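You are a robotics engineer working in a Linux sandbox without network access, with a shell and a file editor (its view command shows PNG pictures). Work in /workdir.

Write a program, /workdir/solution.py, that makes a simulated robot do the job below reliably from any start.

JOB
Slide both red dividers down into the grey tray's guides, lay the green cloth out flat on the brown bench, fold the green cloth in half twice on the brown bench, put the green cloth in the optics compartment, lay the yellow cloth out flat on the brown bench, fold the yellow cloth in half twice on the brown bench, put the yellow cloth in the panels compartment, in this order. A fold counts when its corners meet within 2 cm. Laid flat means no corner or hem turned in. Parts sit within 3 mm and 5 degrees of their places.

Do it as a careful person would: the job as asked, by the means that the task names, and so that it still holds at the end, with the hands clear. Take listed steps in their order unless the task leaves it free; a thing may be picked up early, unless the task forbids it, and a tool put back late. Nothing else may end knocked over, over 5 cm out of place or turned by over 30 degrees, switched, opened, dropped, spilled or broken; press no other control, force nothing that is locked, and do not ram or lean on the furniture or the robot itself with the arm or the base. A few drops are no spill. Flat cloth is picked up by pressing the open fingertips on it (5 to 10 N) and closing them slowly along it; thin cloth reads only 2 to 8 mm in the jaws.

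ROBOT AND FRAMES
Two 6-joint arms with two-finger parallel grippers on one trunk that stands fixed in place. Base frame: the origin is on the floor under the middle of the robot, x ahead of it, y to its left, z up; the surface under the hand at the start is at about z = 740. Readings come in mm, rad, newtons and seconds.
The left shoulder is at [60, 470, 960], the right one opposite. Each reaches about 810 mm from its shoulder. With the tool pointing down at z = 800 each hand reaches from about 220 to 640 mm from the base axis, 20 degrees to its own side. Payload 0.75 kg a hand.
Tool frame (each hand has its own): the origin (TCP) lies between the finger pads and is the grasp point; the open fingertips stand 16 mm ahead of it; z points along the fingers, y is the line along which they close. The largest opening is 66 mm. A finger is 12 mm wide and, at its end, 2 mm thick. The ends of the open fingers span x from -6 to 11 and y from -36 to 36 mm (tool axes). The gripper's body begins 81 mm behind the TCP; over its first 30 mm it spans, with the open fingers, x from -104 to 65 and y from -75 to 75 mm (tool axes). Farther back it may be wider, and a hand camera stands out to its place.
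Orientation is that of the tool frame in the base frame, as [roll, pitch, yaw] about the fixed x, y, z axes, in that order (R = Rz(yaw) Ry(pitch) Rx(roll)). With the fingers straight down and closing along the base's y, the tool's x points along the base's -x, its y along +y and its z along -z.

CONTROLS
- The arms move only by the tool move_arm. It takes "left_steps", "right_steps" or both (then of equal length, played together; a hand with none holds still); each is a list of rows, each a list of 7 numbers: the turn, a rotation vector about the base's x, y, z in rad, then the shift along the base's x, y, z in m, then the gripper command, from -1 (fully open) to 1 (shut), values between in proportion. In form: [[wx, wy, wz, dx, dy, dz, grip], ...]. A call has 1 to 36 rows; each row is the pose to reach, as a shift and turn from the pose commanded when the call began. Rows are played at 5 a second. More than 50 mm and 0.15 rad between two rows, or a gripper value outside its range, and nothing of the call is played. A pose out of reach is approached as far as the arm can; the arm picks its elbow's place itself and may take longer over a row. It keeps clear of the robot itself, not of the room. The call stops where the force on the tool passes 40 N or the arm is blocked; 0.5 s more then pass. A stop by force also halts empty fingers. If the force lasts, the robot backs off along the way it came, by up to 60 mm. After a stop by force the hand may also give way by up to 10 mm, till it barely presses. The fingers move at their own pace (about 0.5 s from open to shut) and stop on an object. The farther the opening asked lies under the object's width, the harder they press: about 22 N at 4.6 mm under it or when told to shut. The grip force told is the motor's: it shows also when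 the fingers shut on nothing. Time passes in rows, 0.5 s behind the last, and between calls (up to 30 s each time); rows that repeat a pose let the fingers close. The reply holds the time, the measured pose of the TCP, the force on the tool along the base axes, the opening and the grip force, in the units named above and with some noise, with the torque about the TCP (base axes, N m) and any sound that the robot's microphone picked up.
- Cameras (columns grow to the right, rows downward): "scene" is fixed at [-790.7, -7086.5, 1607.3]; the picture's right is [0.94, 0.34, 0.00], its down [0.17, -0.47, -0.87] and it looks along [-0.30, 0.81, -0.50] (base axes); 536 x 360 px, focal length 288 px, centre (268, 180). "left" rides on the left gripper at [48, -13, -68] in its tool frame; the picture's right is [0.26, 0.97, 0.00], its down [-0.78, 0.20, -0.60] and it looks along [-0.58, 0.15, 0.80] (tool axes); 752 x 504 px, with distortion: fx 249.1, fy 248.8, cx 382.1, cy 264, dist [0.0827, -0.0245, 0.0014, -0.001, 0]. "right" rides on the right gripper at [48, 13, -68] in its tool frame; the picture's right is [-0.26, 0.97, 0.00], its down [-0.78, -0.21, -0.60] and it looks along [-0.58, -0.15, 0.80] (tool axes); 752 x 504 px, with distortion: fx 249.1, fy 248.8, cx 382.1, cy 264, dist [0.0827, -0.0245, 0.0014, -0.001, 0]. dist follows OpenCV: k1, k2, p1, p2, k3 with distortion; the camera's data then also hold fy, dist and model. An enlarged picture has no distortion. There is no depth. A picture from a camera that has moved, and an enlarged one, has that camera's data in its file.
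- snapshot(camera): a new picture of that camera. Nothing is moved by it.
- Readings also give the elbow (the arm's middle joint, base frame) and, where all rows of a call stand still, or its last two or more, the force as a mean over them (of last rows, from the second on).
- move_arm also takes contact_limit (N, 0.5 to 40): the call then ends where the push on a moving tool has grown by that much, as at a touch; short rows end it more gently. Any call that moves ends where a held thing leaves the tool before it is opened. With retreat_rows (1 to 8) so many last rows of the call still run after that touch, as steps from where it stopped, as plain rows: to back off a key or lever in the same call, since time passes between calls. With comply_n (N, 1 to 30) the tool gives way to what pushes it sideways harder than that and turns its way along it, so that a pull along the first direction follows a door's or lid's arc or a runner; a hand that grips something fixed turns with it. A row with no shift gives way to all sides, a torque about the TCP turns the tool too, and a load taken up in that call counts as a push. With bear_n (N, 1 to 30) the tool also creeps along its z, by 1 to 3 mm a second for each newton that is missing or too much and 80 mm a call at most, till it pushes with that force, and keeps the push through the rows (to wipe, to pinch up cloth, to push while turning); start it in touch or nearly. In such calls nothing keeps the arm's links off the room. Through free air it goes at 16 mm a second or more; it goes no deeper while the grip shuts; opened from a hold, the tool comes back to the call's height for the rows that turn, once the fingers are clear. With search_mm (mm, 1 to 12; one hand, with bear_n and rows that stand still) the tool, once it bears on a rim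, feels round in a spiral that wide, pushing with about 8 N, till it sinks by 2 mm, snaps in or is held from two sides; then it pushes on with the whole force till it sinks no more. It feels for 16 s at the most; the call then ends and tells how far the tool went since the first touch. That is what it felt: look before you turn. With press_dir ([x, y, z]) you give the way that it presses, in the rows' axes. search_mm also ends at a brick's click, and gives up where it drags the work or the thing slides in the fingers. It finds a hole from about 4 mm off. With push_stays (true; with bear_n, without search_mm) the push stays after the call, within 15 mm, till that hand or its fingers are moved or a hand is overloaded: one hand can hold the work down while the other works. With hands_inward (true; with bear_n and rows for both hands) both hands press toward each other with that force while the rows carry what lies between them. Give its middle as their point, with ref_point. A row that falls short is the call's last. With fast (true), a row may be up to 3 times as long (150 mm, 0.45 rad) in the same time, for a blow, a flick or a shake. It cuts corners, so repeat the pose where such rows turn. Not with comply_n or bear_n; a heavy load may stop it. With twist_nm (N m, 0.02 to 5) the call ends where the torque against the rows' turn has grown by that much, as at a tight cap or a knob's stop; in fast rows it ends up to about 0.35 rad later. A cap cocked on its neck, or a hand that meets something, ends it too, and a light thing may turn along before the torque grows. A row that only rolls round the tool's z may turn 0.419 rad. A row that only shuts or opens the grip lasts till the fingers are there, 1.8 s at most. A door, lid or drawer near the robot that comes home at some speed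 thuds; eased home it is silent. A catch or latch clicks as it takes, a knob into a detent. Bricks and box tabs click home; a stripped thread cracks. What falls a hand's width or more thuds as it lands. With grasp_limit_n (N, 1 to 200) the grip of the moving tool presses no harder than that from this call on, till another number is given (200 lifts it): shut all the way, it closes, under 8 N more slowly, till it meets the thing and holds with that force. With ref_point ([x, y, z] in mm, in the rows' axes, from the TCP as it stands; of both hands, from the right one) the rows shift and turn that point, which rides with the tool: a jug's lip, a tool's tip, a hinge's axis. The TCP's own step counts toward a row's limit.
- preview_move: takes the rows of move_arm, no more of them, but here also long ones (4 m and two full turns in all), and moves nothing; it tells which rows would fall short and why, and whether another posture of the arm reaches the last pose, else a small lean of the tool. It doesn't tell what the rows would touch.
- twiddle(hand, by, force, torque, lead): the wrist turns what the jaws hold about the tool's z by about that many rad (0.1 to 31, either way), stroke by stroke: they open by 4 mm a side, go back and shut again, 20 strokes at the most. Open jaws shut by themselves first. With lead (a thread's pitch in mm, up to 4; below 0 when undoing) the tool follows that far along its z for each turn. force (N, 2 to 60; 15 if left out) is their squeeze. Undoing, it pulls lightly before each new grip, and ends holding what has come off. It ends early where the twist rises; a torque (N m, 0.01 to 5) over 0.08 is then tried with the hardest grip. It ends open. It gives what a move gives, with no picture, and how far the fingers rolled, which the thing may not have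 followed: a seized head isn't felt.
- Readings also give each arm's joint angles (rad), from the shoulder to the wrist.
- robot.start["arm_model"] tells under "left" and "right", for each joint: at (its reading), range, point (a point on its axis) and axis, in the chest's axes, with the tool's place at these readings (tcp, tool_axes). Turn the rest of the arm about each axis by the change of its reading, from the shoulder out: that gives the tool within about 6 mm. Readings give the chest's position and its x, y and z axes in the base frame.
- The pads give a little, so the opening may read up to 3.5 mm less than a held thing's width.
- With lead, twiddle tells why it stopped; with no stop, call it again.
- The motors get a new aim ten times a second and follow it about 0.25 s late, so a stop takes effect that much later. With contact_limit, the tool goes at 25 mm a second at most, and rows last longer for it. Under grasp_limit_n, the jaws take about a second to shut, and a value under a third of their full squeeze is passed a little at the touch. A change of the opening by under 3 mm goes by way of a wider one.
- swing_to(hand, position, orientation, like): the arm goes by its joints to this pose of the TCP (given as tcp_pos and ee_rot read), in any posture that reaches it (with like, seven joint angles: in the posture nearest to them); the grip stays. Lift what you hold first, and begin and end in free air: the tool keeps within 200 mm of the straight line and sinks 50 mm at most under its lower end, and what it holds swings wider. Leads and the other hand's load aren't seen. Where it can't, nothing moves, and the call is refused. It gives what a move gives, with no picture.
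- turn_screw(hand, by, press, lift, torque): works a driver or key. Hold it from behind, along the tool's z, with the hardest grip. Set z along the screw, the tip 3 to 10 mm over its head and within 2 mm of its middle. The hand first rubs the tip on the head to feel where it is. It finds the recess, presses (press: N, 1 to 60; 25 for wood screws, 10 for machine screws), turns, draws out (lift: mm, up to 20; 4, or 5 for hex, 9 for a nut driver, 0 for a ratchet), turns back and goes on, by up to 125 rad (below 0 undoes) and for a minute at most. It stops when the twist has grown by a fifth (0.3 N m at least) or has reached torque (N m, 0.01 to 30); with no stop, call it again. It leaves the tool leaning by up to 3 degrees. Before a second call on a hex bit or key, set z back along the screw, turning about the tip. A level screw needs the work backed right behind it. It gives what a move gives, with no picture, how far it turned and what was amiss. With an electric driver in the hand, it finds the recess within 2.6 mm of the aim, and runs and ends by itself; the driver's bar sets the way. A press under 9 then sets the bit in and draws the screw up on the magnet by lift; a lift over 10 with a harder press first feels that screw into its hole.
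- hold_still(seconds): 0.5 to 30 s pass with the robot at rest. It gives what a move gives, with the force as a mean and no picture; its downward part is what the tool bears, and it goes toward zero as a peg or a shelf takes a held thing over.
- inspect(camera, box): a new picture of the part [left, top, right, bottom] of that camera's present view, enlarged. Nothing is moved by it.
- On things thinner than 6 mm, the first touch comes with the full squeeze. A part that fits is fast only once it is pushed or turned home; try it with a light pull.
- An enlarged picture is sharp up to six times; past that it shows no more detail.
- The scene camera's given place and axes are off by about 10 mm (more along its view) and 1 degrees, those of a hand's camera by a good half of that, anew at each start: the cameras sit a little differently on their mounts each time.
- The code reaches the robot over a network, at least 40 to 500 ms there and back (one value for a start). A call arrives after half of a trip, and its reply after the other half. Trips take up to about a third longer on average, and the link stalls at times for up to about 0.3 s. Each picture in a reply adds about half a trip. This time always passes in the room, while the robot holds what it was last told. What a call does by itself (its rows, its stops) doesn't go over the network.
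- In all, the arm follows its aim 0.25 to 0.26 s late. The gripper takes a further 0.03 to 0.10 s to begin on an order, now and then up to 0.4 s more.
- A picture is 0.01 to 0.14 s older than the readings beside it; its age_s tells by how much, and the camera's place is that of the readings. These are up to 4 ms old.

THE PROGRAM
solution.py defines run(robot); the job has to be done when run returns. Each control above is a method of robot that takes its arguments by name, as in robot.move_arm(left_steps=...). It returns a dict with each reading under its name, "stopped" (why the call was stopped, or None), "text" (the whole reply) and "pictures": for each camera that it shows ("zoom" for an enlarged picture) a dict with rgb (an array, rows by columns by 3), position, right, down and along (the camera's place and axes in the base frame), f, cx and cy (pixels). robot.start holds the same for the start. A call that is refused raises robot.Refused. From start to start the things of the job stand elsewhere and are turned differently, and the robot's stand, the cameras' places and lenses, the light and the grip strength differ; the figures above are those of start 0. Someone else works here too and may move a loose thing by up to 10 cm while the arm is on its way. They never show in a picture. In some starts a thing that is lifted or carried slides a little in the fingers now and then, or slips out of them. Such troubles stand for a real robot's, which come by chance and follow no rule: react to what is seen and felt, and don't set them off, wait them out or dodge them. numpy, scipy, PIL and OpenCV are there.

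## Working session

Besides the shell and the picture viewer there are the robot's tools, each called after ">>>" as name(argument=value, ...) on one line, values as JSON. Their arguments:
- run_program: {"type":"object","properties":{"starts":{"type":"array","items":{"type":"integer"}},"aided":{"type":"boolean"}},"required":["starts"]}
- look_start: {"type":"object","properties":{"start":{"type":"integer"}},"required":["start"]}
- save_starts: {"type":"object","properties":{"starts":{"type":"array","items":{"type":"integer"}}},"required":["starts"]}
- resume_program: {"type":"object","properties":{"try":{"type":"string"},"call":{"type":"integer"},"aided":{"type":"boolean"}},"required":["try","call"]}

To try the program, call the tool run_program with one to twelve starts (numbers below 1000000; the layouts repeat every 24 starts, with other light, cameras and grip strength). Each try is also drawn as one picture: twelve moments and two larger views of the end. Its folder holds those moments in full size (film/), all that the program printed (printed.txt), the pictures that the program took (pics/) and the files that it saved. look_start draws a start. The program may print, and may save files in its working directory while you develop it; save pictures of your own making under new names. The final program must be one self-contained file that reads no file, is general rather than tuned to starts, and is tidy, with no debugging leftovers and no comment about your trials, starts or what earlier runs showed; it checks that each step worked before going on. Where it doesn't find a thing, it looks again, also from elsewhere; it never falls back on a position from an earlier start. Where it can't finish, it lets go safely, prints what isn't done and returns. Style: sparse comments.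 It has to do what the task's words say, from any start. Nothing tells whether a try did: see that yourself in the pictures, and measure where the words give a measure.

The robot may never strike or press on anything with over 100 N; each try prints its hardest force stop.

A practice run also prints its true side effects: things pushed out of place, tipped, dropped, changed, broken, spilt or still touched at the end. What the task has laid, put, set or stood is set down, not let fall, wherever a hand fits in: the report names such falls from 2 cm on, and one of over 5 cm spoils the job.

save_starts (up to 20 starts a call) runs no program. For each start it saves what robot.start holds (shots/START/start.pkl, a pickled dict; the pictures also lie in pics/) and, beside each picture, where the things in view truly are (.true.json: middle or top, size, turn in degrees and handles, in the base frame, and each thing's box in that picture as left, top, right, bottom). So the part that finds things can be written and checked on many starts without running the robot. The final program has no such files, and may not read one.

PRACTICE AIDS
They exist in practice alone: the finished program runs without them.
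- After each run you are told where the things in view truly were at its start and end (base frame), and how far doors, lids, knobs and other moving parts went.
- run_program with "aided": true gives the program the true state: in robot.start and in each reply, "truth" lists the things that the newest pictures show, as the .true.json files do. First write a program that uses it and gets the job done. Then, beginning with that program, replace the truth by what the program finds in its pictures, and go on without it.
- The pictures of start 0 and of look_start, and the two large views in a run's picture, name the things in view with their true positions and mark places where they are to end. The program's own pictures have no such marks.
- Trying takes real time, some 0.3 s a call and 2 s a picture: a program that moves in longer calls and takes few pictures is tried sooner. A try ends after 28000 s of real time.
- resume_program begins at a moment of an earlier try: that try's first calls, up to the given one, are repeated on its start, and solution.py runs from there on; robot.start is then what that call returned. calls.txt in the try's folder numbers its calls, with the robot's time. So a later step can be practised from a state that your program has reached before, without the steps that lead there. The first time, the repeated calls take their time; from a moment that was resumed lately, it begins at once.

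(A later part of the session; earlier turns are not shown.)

```bash
cd /workdir; sed -n 180,215p src/p1_arm.py; cat src/p3*.py src/p4*.py
```

```text
    return orthonormal(np.stack([picture["right"], picture["down"], picture["along"]], 1))


def grip_value(opening):
    return float(np.clip(1 - 2 * opening / MAX_OPENING, -1, 1))


def hands_gap(pose, other):
    a, b = (p + HAND_SPHERES[:, :3] @ R.T for p, R in (pose[:2], other[:2]))
    return (norm(a[:, None] - b) - HAND_SPHERES[:, 3, None] - HAND_SPHERES[:, 3]).min()


def stand_gap(tip, R):
    centres, radii = tip + HAND_SPHERES[:-1, :3] @ R.T, HAND_SPHERES[:-1, 3]
    return (np.maximum(centres[:, 0] - STAND_FRONT, centres[:, 2] - STAND_TOP) - radii).min()


class Motion:
    """Moves the hands, in true coordinates."""

    def __init__(self, robot):
        self.robot = robot
        self.left, self.right = self.arms = [Arm(name, robot.start) for name in ("left", "right")]
        self.stopped = None

    def other(self, arm):
        return self.left if arm is self.right else self.right

    def note(self, reply):
        self.stopped = reply["stopped"]
        for arm in self.arms:
            arm.read(reply)
        trace_reply(self, reply)  #dbg

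    def play(self, tracks, **options):
        """Plays, for each arm, rows of (position, orientation, opening, push) in its readings' terms.
# Tip position (y to the arm's own side), yaw from the arm's bearing toward its side, outward lean.
SURVEY_POSES = [(330, 250, 1050, 0.5, -0.3), (330, 420, 1000, -1.3, -0.1), (480, 330, 900, -1.7, 0.25),
                (560, 200, 900, -0.6, 0.45), (520, 170, 960, 1.3, 0.3), (400, 150, 880, 2.2, 0.0),
                (340, 170, 900, -0.7, 0.0), (430, 300, 980, 1.7, -0.1), (330, 250, 1040, -0.4, -0.25)]


def fit_mount(arm, views):
    """Finds where the camera sits on the hand, from the outline of the open fingers."""
    brightness = np.percentile([view.colours()[3] for view in views], 75, axis=0).astype(np.float32)
    dark = opened(brightness < 0.55 * np.median(brightness[60:200, 250:500]), 1)
    edges = views[0].edges(*edge_points(dark, -brightness, 1))
    segments = finger_segments(np.median([view.width for view in views]))
    p0, R0 = arm.told_mount

    def mount(x):
        return p0 + x[:3], R0 @ rot(x[3:])

    best = (0, None)
    for depth in (0, -10, 10):
        x = np.r_[R0[:, 2] * depth, 0, 0, 0]
        for tolerance in (0.15, 0.1, 0.06, 0.03, 0.015, 0.007):
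            rays, which = edges.match(segments, *mount(x), tolerance)
            x = robust_fit(lambda y: edge_misses(rays, which, segments, *mount(y)), x, [6, 6, 9] + [0.008] * 3,
                           tolerance / 5, weight=evened(which))
        support = np.minimum(np.bincount(edges.match(segments, *mount(x), 0.004)[1], minlength=6), 40)
        if support.sum() > best[0] and (support > 5).sum() >= 5:
            best = support.sum(), x
    if best[1] is None:
        raise Failure(f"the {arm.name} camera doesn't show its fingers")
    arm.mount = mount(best[1])
    arm.errors[15:] = np.r_[R0.T @ best[1][:3], best[1][3:]]
    trace("mount", arm.name, best)  #dbg


def woodiness(plan, views, height, kinds):
    """From 1 where a cell shows these kinds to -1 where it shows grey; nearer views count more."""
    wood, grey = np.zeros((2,) + plan.xy.shape[:2])
    for view in views:
        masks, laid = view.masks(), plan.lookup(view, height)
        weight = (300 / norm(raised(plan.xy) - view.p)) ** 4
        wood += weight * laid(np.any([masks[kind] for kind in kinds], axis=0))
        grey += weight * laid(masks["grey"])
    return (wood - grey) / (wood + grey + 1e-9)


class Scene:
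    """The bench and the tray, fitted together with both arms' errors."""

    def __init__(self, arms, views):
        self.arms, self.sights = arms, []
        for arm in arms:
            fit_mount(arm, [view for view in views if view.arm is arm])
        self.priors = [np.r_[np.zeros(15), arm.errors[15:]] for arm in arms]
        for view in views:
            view.place()
            self.add(view)
        self.sketch(views)
        self.refine((0.25, 0.18, 0.12, 0.08, 0.05, 0.03, 0.015, 0.008, 0.005))

    def add(self, view):
        self.sights.append((view.arm, view.posture, view.told, view.wood_edges()))

    def sketch(self, views):
        plan = Plan((550, 0), (600, 1100), 5)
        tops = blobs(opened(woodiness(plan, views, 0, ("wood", "green", "yellow", "red")) > 0, 2), 4000)
        if not tops:
            raise Failure("the bench isn't in sight")
        centre, yaw, half = rectangle(plan.xy[tops[0]])
        self.bench = Box(raised(centre, -15), rot_z(yaw), np.r_[half, 15])
        self.tray = self.sketch_tray(views)

    def sketch_tray(self, views):
        """The tray-sized patch of the bench that shows most grey, with most wood round it."""
        plan = Plan(self.bench.centre, np.ptp(self.bench.corners(), axis=0)[:2] / 2, 6)
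        wood = woodiness(plan, views, TRAY_HALF[2], ("wood",)) * (self.bench.clearance(plan.xy) < -15)
        offsets, best = Plan((0, 0), 246, 6).xy, (-np.inf,)
        for yaw in np.arange(-15, 15) * np.pi / 30:
            gap = Box(np.zeros(3), rot_z(yaw), TRAY_HALF).clearance(offsets)
            score = cv2.filter2D(wood, -1, (gap < 30) - 2.0 * (gap < 0), borderType=cv2.BORDER_CONSTANT)
            if score.max() > best[0]:
                best = score.max(), plan.xy.reshape(-1, 2)[score.argmax()], yaw
        return Box(raised(best[1], TRAY_HALF[2]), rot_z(best[2]), TRAY_HALF)

    def track_tray(self, views, guess=None):
        """Measures the tray anew, as it is loose; tells how far it has moved."""
        sights = [(view.wood_edges().without(self.bench.corners()[self.bench.outline(view.p)], view.p, view.R, 0.015),
                   view.p, view.R) for view in views]
        tray, support = fit_box(guess or self.tray, sights, [30, 30, 0.01, 1e-4, 1e-4, 0.1],
                                (0.3, 0.2, 0.12, 0.06, 0.03, 0.015, 0.008), hollow=True)
        share = support.sum() / max(sum(len(edges.rays) for edges, _, _ in sights), 1)
        moved = norm(tray.corners() - self.tray.corners()).max()
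        trace("tray", tray.centre, np.degrees(heading(tray.R[:, 0])), support[support > 0], share, moved, [(t["centre"], t["yaw"]) for t in truth("cloth tray")])  #dbg
        if (support >= 4).sum() < (1 if moved < 3 else 2) or share < 0.5:
            raise Failure("the tray isn't where it was")
        self.tray = tray
        return moved

    def refine(self, tolerances=(0.01, 0.005)):
        size = len(ERROR_SPREAD)
        for tolerance in tolerances:
            groups, weights = [], []
            for arm in self.arms:
                sights = [sight[1:] for sight in self.sights if sight[0] is arm]
                posture = [np.array(part) for part in zip(*(sight[0] for sight in sights))]
                told = [np.array(part) for part in zip(*(sight[1] for sight in sights))]
                rays, pairs, owners = [], [], []
                for i, (p, R) in enumerate(zip(*arm.true_camera(posture, *told, arm.errors))):
                    outline = np.vstack([self.bench.outline(p), self.tray.outline(p)[:, ::-1] + 8])
                    corners = np.vstack([self.bench.corners(), self.tray.corners()])
                    found, which = sights[i][2].match(corners[outline], p, R, tolerance)
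                    rays.append(found)
                    pairs.append(outline[which])
                    owners.append(np.full(len(which), i))
                    weights.append(evened(which, 5))
                groups.append((arm, posture, told, np.vstack(rays), np.vstack(pairs), np.concatenate(owners)))

            def boxes(x):
                bench = self.bench.moved(np.r_[x[:2], 0], UP * x[2])
                bench.half[:2] += x[3:5]
                return bench, self.tray.moved(np.r_[x[5:7], 0], UP * x[7])

            def residuals(x):
                corners, misses = np.vstack([box.corners() for box in boxes(x[2 * size:])]), []
                for errors, (arm, posture, told, rays, pairs, owners) in zip(np.split(x[:2 * size], 2), groups):
                    p, R = arm.true_camera(posture, *told, errors)
                    planes = unit(np.cross(corners[pairs[:, 0]] - p[owners], corners[pairs[:, 1]] - p[owners]))
                    misses.append((apply(R[owners], rays) * planes).sum(1))
                return np.concatenate(misses)

            x = robust_fit(residuals, np.r_[self.arms[0].errors, self.arms[1].errors, np.zeros(8)],
                           np.r_[ERROR_SPREAD, ERROR_SPREAD, 80, 80, 0.2, 80, 80, 80, 80, 0.2], tolerance / 4,
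                           np.r_[self.priors[0], self.priors[1], np.zeros(8)], np.concatenate(weights), steps=2)
            self.misfit = np.median(np.abs(residuals(x)))
            self.support = sum(len(group[3]) for group in groups) / sum(len(sight[3].rays) for sight in self.sights)
            self.bench, self.tray = boxes(x[2 * size:])
            self.arms[0].errors, self.arms[1].errors = np.split(x[:2 * size], 2)
        trace("scene", self.bench.centre, self.bench.half, heading(self.bench.R[:, 0]), self.tray.centre, heading(self.tray.R[:, 0]), "px", self.misfit * 250, self.support)  #dbg
TRAVEL_HEIGHT = 110.0


def survey_pose(arm, x, y, z, yaw, lean):
    tip = vec(x, y * arm.side, z)
    bearing = arm.bearing(tip)
    return tip, tool_rotation(bearing + arm.side * yaw, lean * direction(bearing))


class Cell(Motion):
    """The robot at its bench: looking, and getting about safely."""

    def __init__(self, robot):
        super().__init__(robot)
        self.scene = None

    def snap(self, arm, around=None):
        """A picture of the arm's camera; given points, only the part that holds them, enlarged."""
        box = None
        if around is not None:
            blank = View(self.robot.start["pictures"][arm.name], arm)
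            blank.told = arm.read_p + arm.read_R @ arm.told_mount[0], arm.read_R @ arm.told_mount[1]
            blank.place()
            pixels, size = blank.project(around), np.array(blank.rgb.shape[1::-1])
            zoom = np.clip((size / np.ptp(pixels, axis=0)).min(), 1, 5)
            corner = np.clip((pixels.min(0) + pixels.max(0) - size / zoom) / 2, 0, size - size / zoom)
            box = [int(c) for c in np.r_[corner, corner + size / zoom]] if zoom > 1.3 else None
        reply = self.robot.inspect(camera=arm.name, box=box) if box else self.robot.snapshot(camera=arm.name)
        if not box:
            arm.follow(reply["pictures"][arm.name])
        view = View(reply["pictures"]["zoom" if box else arm.name], arm)
        trace_view(view, reply, "zoom" if box else "snap")  #dbg
        return view

    def survey(self):
        """Looks round from several postures and fits the scene and the arms' errors."""
        views = []
        for shift in (0.0, 0.3):
            for x, y, z, yaw, lean in SURVEY_POSES:
                self.move({arm: [survey_pose(arm, x, y, z, yaw - shift, lean)] for arm in self.arms}, rest=1)
                views += [self.snap(arm) for arm in self.arms]
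            try:
                self.scene = Scene(self.arms, views)
            except Failure as failure:
                print(failure)
                continue
            if self.scene.misfit < 0.0015 and self.scene.support > 0.6:
                for view in views:
                    view.place()
                return views
        raise Failure("the bench and the tray couldn't be measured")

    def rest_pose(self, arm):
        tip = vec(330, 330 * arm.side, BENCH_Z + 240)
        return tip, tool_rotation(arm.bearing(tip))

    def park(self, arm):
        if norm(arm.tip - self.rest_pose(arm)[0]) > 30:
            self.go({arm: self.rest_pose(arm)})

    def route(self, arm, tip, R, *opening, height=TRAVEL_HEIGHT):
        """Waypoints that rise to a safe height, cross, and come down to the pose."""
        here, now = arm.pose
        path, level = [], BENCH_Z + height
        if norm(tip[:2] - here[:2]) > 40 or norm(rotvec(R @ now.T)) > 0.5:
            if here[2] < level - 10:
                path.append((raised(here, height), now))
            if tip[2] < level - 10:
                path.append((raised(tip, height), R, *opening))
        return path + [(tip, R, *opening)]

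    def travel(self, goals, height, **options):
        """Moves the hands together, or one after the other where their ways cross."""
        routes = {arm: self.route(arm, *goal, height=height) for arm, goal in goals.items()}
        plans = [routes] + [routes | {late: [late.pose] * len(routes[early]) + routes[late]}
                            for early, late in permutations(routes, 2)]
        for plan in plans[:-1]:
            with suppress(Failure):
                return self.move(plan, **options)
        return self.move(plans[-1], **options)

    def go(self, goals, height=TRAVEL_HEIGHT, **options):
        if not self.travel(goals, height, **options):
            trace("go stopped")  #dbg
            self.move({arm: [(arm.tip + [25 * (stand_gap(*arm.pose) < 20), 0, 30], arm.pose[1])] for arm in goals})
            if not self.travel(goals, height + 30, **options):
                raise Failure("an arm is blocked on its way")

    def viewpoint(self, arm, target, height=430.0, back=230.0):
        """A pose with the camera this high and about this far back, the target clear of the fingers."""
        sight = unit(vec(-0.27, 0.11 * arm.side, 0.96))
        for extra in range(0, 500, 20):
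            way = direction(arm.bearing(target))
            eye = raised(target[:2] - way * (back + extra), height)
            pitch = np.arctan2(back + extra, eye[2] - target[2]) - np.arctan2(-sight[0], sight[2])
            R = tool_rotation(heading(way), pitch * way) @ rot(vec(np.arcsin(sight[1]), 0, 0))
            tip = eye + R @ (TIP - arm.mount[0])
            if arm.ease(tip, R) > 0.3:
                return tip, R
            if norm(eye[:2] - arm.shoulder[:2]) < 330:
                break
        return self.rest_pose(arm)

    def let_go(self):
        """Opens both hands where they are and draws them up and back."""
        for arm in self.arms:
            if arm.opening < 25:
                self.set_opening({arm: 28}, rows=2)
        self.go({arm: (*self.rest_pose(arm), MAX_OPENING) for arm in self.arms})

    def look_round(self):
        """Pictures of the whole working part of the bench."""
        views = []
        for x, y, z, yaw, lean in (SURVEY_POSES[i] for i in (0, 4, 7, 8)):
            self.go({arm: survey_pose(arm, x, y, z, yaw, lean) + (MAX_OPENING,) for arm in self.arms}, rest=1)
            views += [self.snap(arm) for arm in self.arms]
        self.scene.track_tray(views, self.scene.sketch_tray(views))
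        return views

    def look_into_tray(self):
        """Two pictures from over the tray's middle, facing either way across it."""
        arm, views = self.right, []
        for _ in range(3):
            for way in sorted((1, -1), key=lambda way: way * (arm.pose[1][:, 0] @ self.scene.tray.R[:, 1])):
                facing = way * self.scene.tray.R[:2, 1]
                tip = raised(self.scene.tray.centre[:2] - 50 * facing - 13 * across(facing), 150)
                R = arm.reaching(tip, heading(facing), lean=-0.15 * facing)
                if R is None:
                    raise Failure("the tray is out of reach")
                self.go({arm: (tip, R, MAX_OPENING)}, rest=1)
                views.append(self.snap(arm))
            if self.scene.track_tray(views[-2:]) < 15:
                break
        return views[-2:]
```

```bash
cd /workdir; cat src/p7*.py src/p8*.py
```

```text
CLOTH_SIDE = 262.0


class Tip:
    """A point that stands out of a silhouette."""

    def __init__(self, index, xy, outward, angle):
        self.index, self.xy, self.outward, self.angle = index, xy, outward, angle
        # Where a fold crosses a hem the outline is blunt; a corner is square or sharper.
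        self.trust = 0.5 * np.clip((2.2 - angle) / 0.55, 0.1, 1)


class Sheet:
    """A cloth's silhouette on the bench, with its outline anticlockwise at every mm."""

    def __init__(self, views, colour, tray, centre, reach=380.0, cell=1.5, height=2.0):
        self.views, self.colour, self.plan = views, colour, Plan(centre, reach, cell)
        cloth, bare = np.zeros((2,) + self.plan.xy.shape[:2], bool)
        on_tray = tray.clearance(self.plan.xy) < 4
        for view in views:
            masks, laid = view.masks(), self.plan.lookup(view, height)
            cloth |= laid(masks[colour])
            bare |= laid(masks["wood"] & ~masks[colour]) | on_tray & laid(~masks[colour] & ~view.fingers(3))
        parts = blobs(opened(cloth & ~bare, 1), 300 / cell ** 2)
        if not parts:
            raise Failure(f"the {colour} cloth isn't in sight")
        self.mask = parts[0]
        self.outline = evenly_spaced(self.plan.world(max(contours(self.mask, cv2.RETR_EXTERNAL), key=len)[::-1]))
        self.sure = sample(grown(bare, 5 / cell), self.plan.cells(self.outline))
        self.points = self.plan.xy[self.mask]
        self.centre, self.cover = self.points.mean(0), len(self.points) * (cell / CLOTH_SIDE) ** 2

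    def tips(self, *first):
        """The outline's convex points: those of the indices given, then the sharpest first."""
        loop, tips = self.outline, []
        chords = [(np.roll(loop, span, 0) - loop, np.roll(loop, -span, 0) - loop) for span in (14, 28)]
        angles = np.mean([(heading(back) - heading(on)) % (2 * np.pi) for back, on in chords], 0)
        for i in [*first, *np.argsort(angles)]:
            if angles[i] > 2.5 and len(tips) > 2:
                break
            if all(abs(wrap(i - tip.index, len(loop))) > 35 for tip in tips):
                tips.append(Tip(i, loop[i], -unit(unit(chords[1][0][i]) + unit(chords[1][1][i])), angles[i]))
        return tips

    def waviness(self, a, b):
        """How far the outline strays from the straight line, from one tip on to another."""
        part = np.roll(self.outline, -a.index, 0)[:(b.index - a.index) % len(self.outline)]
        return np.abs((part - a.xy) @ across(unit(b.xy - a.xy))).max()

    def edge(self, index):
        """A point of the outline, and the way out of the cloth there."""
        before, point, after = self.outline[(index + np.array([-10, 0, 10])) % len(self.outline)]
        return point, across(unit(before - after))

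    def shift_seen(self, view, xy, radius=40.0):
        """How far a close view shows the outline round this point shifted, and how well it fits then."""
        masks = view.masks()
        pixels = np.vstack([np.zeros((0, 2))] + contours(masks[self.colour]))
        keep = sample(grown(masks["wood"] & ~masks[self.colour], 4) & ~view.fingers(5), pixels) & view.shows(pixels, 3)
        points = view.on_plane(pixels[keep], 1.5)[:, :2]
        points = points[norm(points - xy) < radius]
        if len(points) < 20:
            return np.zeros(2), np.inf
        normals, shift = across(unit(np.roll(self.outline, 3, 0) - np.roll(self.outline, -3, 0))), np.zeros(2)
        for scale in (8, 4, 2, 1.5):
            nearest = norm((points - shift)[:, None] - self.outline).argmin(1)
            shift = robust_fit(lambda x: ((points - x - self.outline[nearest]) * normals[nearest]).sum(1), shift, [4, 4],
                               scale, weight=20 / len(points), steps=2)
        return shift, np.median(norm(points - shift - self.outline[nearest]))


def evenly_spaced(loop):
    loop = gaussian_filter1d(loop, 1.0, axis=0, mode="wrap")
    loop = np.vstack([loop, loop[:1]])
    way = np.r_[0, np.cumsum(norm(np.diff(loop, axis=0)))]
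    at = np.arange(0, way[-1])
    return np.stack([np.interp(at, way, loop[:, 0]), np.interp(at, way, loop[:, 1])], 1)


def quadrangle(outline):
    """The corners of the four lines that follow an outline best: far left, near left, near right, far right."""
    centre, yaw, half = rectangle(outline)
    if abs(yaw) > np.pi / 4:
        yaw, half = wrap(yaw, np.pi / 2), half[::-1]
    lines = []
    for k in range(4):
        normal = direction(yaw + k * np.pi / 2)
        along, out = (outline - centre) @ across(normal), (outline - centre) @ normal
        keep = (np.abs(along) < 0.85 * half[1 - k % 2]) & (out > 0.6 * half[k % 2])
        x = vec(half[k % 2], 0)
        for scale in (10, 4, 2):
            x = robust_fit(lambda y: out[keep] - y[0] - y[1] * along[keep], x, [50, 0.3], scale, prior=x)
        lines.append(np.r_[normal - x[1] * across(normal), x[0]])
    return np.array([centre + np.linalg.solve([a[:2], b[:2]], [a[2], b[2]]) for a, b in zip(lines, lines[1:] + lines[:1])])


def side_lengths(corners):
    return norm(np.roll(corners, -1, 0) - corners)


def hang_length(view, colour, top):
    """How far a cloth hangs below the point that holds it."""
    parts = blobs(view.masks()[colour], 60)
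    if not parts:
        raise Failure(f"the {colour} cloth isn't in sight")
    rays, facing = view.rays(np.vstack(contours(parts[0]))) @ view.R.T, unit((top - view.p) * [1, 1, 0])
    points = view.p + rays * ((top - view.p) @ facing / np.maximum(rays @ facing, 1e-3))[:, None]
    return top[2] - points[:, 2].min()
PINCH_PUSH = 7.0
SCOOP_GAP = 8.0
SCOOP_TILT = 0.06
FLING_START = 385.0
CORNER_INSET = 13
# How deep a hem, the doubled cloth's end and the folded cloth are scooped, and how far they then stand out of the hand.
HEM_DEPTH, HEM_OVERHANG = 24.0, 13.0
END_DEPTH, END_OVERHANG = 30.0, 20.0
PACK_DEPTH, PACK_OVERHANG = 34.0, 22.0


class Grip:
    """A way to take cloth: the open fingers stand either side of xy, along the line jaw.

    In a scoop the finger that jaw points to stands on the bare bench and pushes the edge, with
    all its layers, against the other one. Fingers that both stand on cloth take its top layer.
    """

    def __init__(self, xy, jaw, opening, strictness=1.0, scoops=False, facing=(0.0, 0.0), trust=0.0):
        self.xy, self.jaw, self.opening, self.strictness, self.scoops = xy, jaw, opening, strictness, scoops
        self.facing, self.trust = facing, trust


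def scoop(edge, outward, depth, facing=(0.0, 0.0)):
    return Grip(edge - outward * (depth - SCOOP_GAP) / 2, outward, depth + SCOOP_GAP, 3.5, True, facing, 1.0)


def hem_grips(sheet, first, last):
    """Scoops at both ends of the hem between these indices of the outline, the hands facing each other."""
    along, grips = unit(sheet.outline[last] - sheet.outline[first]), []
    for index, way in ((first, 1), (last, -1)):
        edge, outward = sheet.edge(index + way * CORNER_INSET)[0], sheet.edge(index + way * 24)[1]
        grips.append(scoop(edge, unit(outward - across(along)), HEM_DEPTH, way * along))
    return grips


def tip_grip(tip):
    return Grip(tip.xy - 15 * tip.outward, across(tip.outward), 38, trust=tip.trust)


def top_grip(tip):
    return Grip(tip.xy - 38 * tip.outward, across(tip.outward), 44, 0.5, trust=tip.trust)


class Hands:
    """The ways of taking, carrying and laying down cloth."""

    def __init__(self, cell):
        self.cell = cell

    def grip_poses(self, arm, grip):
        """Costs and poses with the jaws level, as near to the grip's line as the reach allows."""
        tip, facing, options = raised(grip.xy), heading(across(grip.jaw)), []
        for yaw in facing + np.arange(24) * np.pi / 12:
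            for lean in (0, 0.15, -0.15, 0.3, -0.3, 0.45, -0.45, 0.6, -0.6):
                cost = grip.strictness * abs(wrap(yaw - facing, np.pi)) + 1.5 * abs(abs(lean) - 0.3 * (not grip.scoops)) \
                    + 0.15 * abs(wrap(yaw - arm.bearing(tip)))
                R = tool_rotation(yaw, lean * direction(yaw))
                if cost < 3.6 and direction(yaw) @ grip.facing >= 0 and min(arm.ease(tip, R), arm.ease(tip + 30 * UP, R)) > 0.25 \
                        and self.clear_of_tray(tip, R, grip.opening):
                    options.append((cost, tip, R))
        return sorted(options, key=lambda option: option[0])

    def clear_of_tray(self, tip, R, opening):
        fingers = tip + np.array([[x, side * (opening / 2 + y), z] for side in (1, -1)
                                  for x, y, z in ((5, 2, 0), (-5, 2, 0), (-20, 17, -38), (13, 17, -38))]) @ R.T
        gaps = self.cell.scene.tray.clearance(fingers)
        return gaps.min() > 4 or gaps.max() < -8

    def plan(self, grips):
        """The cost of the best poses for these grips that keep the hands apart, and the poses; or None."""
        left, right = (self.grip_poses(arm, grips[arm])[:40] if arm in grips
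                       else [(0, *self.cell.rest_pose(arm))] for arm in self.cell.arms)
        for a, b in sorted(((a, b) for a in left for b in right), key=lambda pair: pair[0][0] + pair[1][0]):
            if hands_gap(a[1:], b[1:]) > 25:
                poses = {self.cell.left: a[1:], self.cell.right: b[1:]}
                return a[0] + b[0], {arm: poses[arm] for arm in grips}
        return None

    def take(self, grips, sheet=None, floor=0.0):
        """Presses the open fingertips down, closes them and lifts a little.

        Given the sheet, a close look first makes sure that it still lies as it did.
        """
        cell, plan = self.cell, self.plan(grips)
        if not plan:
            raise Failure("the cloth is out of reach")
        poses, slides = {}, {}
        for arm, (tip, R) in plan[1].items():
            outward = grips[arm].scoops * np.sign(R[:2, 1] @ grips[arm].jaw) * R[:, 1]
            poses[arm] = tip + floor * UP, rot(SCOOP_TILT * np.cross(UP, outward)) @ R
            slides[arm] = -outward * grips[arm].opening / 2

        def above(height):
            return {arm: (tip + height * UP, R, grips[arm].opening) for arm, (tip, R) in poses.items()}

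        cell.go({arm: cell.rest_pose(arm) for arm in cell.arms} | above(30), height=90, rest=1)
        for arm, (tip, R) in poses.items() if sheet else ():
            shift, misfit = sheet.shift_seen(cell.snap(arm), tip[:2])
            trace("shift", shift, misfit)  #dbg
            if misfit > 4 or norm(shift) > 12:
                raise Failure("the cloth has moved")
            poses[arm] = tip + np.r_[shift, 0], R
        cell.move({arm: [pose] for arm, pose in above(12).items()}, step=14, rest=1)
        cell.settle(above(12), within=1.3, tries=2)
        cell.move({arm: [(tip + (2 + 5 * norm(R[:2, 2])) * UP, R)] for arm, (tip, R) in poses.items()},
                  step=5, rest=2, push=PINCH_PUSH)
        rows = max(int(grip.opening / (2.7 if grip.scoops else 5)) for grip in grips.values())
        shares = np.minimum(np.arange(1, rows + 3) / rows, 1)
        cell.play({arm: [(arm.read_p + share * slides[arm], arm.read_R, (1 - share) * grip.opening, PINCH_PUSH)
                         for share in shares] for arm, grip in grips.items()})
        trace("closed", [((arm.tip - poses[arm][0] - slides[arm]).round(1).tolist(), arm.width) for arm in poses])  #dbg
        cell.move({arm: [(tip + 1.2 * slides[arm] + 20 * UP, R)] for arm, (tip, R) in poses.items()}, step=7, rest=1)
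        trace("took", [(arm.name[0], arm.width, int(np.degrees(yaw_and_lean(R)[0])), round(norm(yaw_and_lean(R)[1]), 2)) for arm, (tip, R) in poses.items()])  #dbg
        trace_miss(self, grips)  #dbg
        self.check_hold(grips)

    @staticmethod
    def holds(arm):
        return arm.opening == 0 and arm.width > 0.5

    def check_hold(self, arms):
        for arm in arms:
            if not self.holds(arm):
                raise Failure(f"the {arm.name} hand doesn't hold the cloth")

    @staticmethod
    def held_pose(arm, tip, yaw, lean=(0.0, 0.0), wanted=0.6):
        lean = min(lean[0], (tip[0] - STAND_FRONT - 94) / 100), lean[1]
        R = arm.reaching(tip, yaw, max_lean=0.95, lean=lean, wanted=wanted)
        if R is None:
            raise Failure(f"the cloth is out of the {arm.name} hand's reach")
        return tip, R

    def release(self, arms, outward, sweep=20.0):
        """Opens toward the held edge, then wipes it over while rising."""
        paths, outward = {}, np.r_[outward, 0]
        for arm in arms:
            tip, R = arm.pose
            opened_at = tip + 9 * outward + 2 * UP
            paths[arm] = [(*self.held_pose(arm, opened_at + shift, *yaw_and_lean(R), wanted=0.3), 20)
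                          for shift in (0, sweep * outward + 12 * UP, sweep * outward + 60 * UP)]
        self.cell.move({arm: path[:1] for arm, path in paths.items()}, step=3.5, rest=1)
        self.cell.move({arm: path[1:] for arm, path in paths.items()}, step=11)

    def pair_poses(self, middle, span, yaws, turn=0.0, lean=(0.0, 0.0)):
        """Both hands this far apart, the left one at left when turn is 0, their fingers leaning inward."""
        way = across(direction(turn))
        for inward in np.interp(span, [140, 230], [0.5, 0.2]) + np.arange(5) * 0.1:
            poses = {arm: self.held_pose(arm, middle + np.r_[way, 0] * arm.side * span / 2, yaws[arm],
                                         np.array(lean) - way * arm.side * inward) for arm in self.cell.arms}
            if hands_gap(*poses.values()) > 22:
                break
        return poses

    def move_pair(self, steps, **options):
        self.cell.move({arm: [poses[arm] for poses in steps] for arm in self.cell.arms}, **options)

    def lift_pair(self, middle):
        """Carries what both hands hold to hang across the robot's front; gives the hands' yaws there."""
        left, right = arms = self.cell.arms
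        start, span = (left.tip + right.tip) / 2, norm(left.tip - right.tip)
        turn = wrap(heading(left.tip - right.tip) - np.pi / 2)
        now = {arm: arm.bearing(arm.tip) + wrap(yaw_and_lean(arm.pose[1])[0] - arm.bearing(arm.tip)) for arm in arms}
        rise = {arm: self.held_pose(arm, raised(arm.tip, 70), *yaw_and_lean(arm.pose[1])) for arm in arms}
        for kept in (1, 0.6, 0.3, 0):
            yaws = {arm: arm.side * np.clip(arm.side * kept * (now[arm] - turn), -2.4, 0.9) for arm in arms}
            with suppress(Failure):
                steps = [self.pair_poses(start + (middle - start) * vec(share, share, high), span,
                                         {arm: now[arm] + share * (yaws[arm] - now[arm]) for arm in arms}, turn * (1 - share))
                         for share, high in ((0.15, 0.6), (0.45, 0.9), (0.75, 1), (1, 1))]
                self.move_pair([rise] + steps, step=26)
                trace("lifted", kept, np.degrees([turn, *yaws.values()]).round(), span, left.width, right.width)  #dbg
                return yaws
        raise Failure("the hands can't lift the cloth together")

    def fling(self, y, near, yaws):
        """Swings the hanging cloth forward and brings it down, trailing, so that no hem is tucked under."""
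        span = norm(self.cell.left.tip - self.cell.right.tip)
        way = [(FLING_START, 280, 0.4), (505, 288, 0.5), (625, 295, 0.6), (625, 225, 0.6), (538, 166, 0.55), (451, 107, 0.5),
               (near + 70, 48, 0.5), (near + 22, 16, 0.6), (near, 10, 0.6)]
        for share in (1, 0.6, 0.3, 0):
            with suppress(Failure):
                steps = [self.pair_poses(raised((x, y), height), span, {arm: share * yaws[arm] for arm in yaws}, lean=(lean, 0))
                         for x, height, lean in way]
                if min(hands_gap(*poses.values()) for poses in steps) > 15:
                    break
        else:
            raise Failure("the hands can't swing the cloth")
        self.move_pair(steps[:1], rest=2)
        self.move_pair(steps[1:-2], step=135, turn=0.4, fast=True)
        self.move_pair(steps[-2:], step=18, rest=1)

    def stretch(self, most):
        """Draws the hands apart step by step till the cloth holds them back."""
        left, right = arms = self.cell.arms
        way, span = unit(left.tip - right.tip), norm(left.tip - right.tip)
        if span > most - 12:
            return
        for _ in range(14):
            self.cell.move({arm: [(arm.tip + arm.side * 9 * way, arm.pose[1])] for arm in arms}, step=5)
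            before, span = span, norm(left.tip - right.tip)
            if span - before < 9 or span > most - 9 or not all(map(self.holds, arms)):
                break
        self.cell.move({arm: [(arm.tip - arm.side * (18 - span + before) / 2 * way, arm.pose[1])] for arm in arms})
        trace("stretch", span, norm(left.tip - right.tip), left.width, right.width)  #dbg
```

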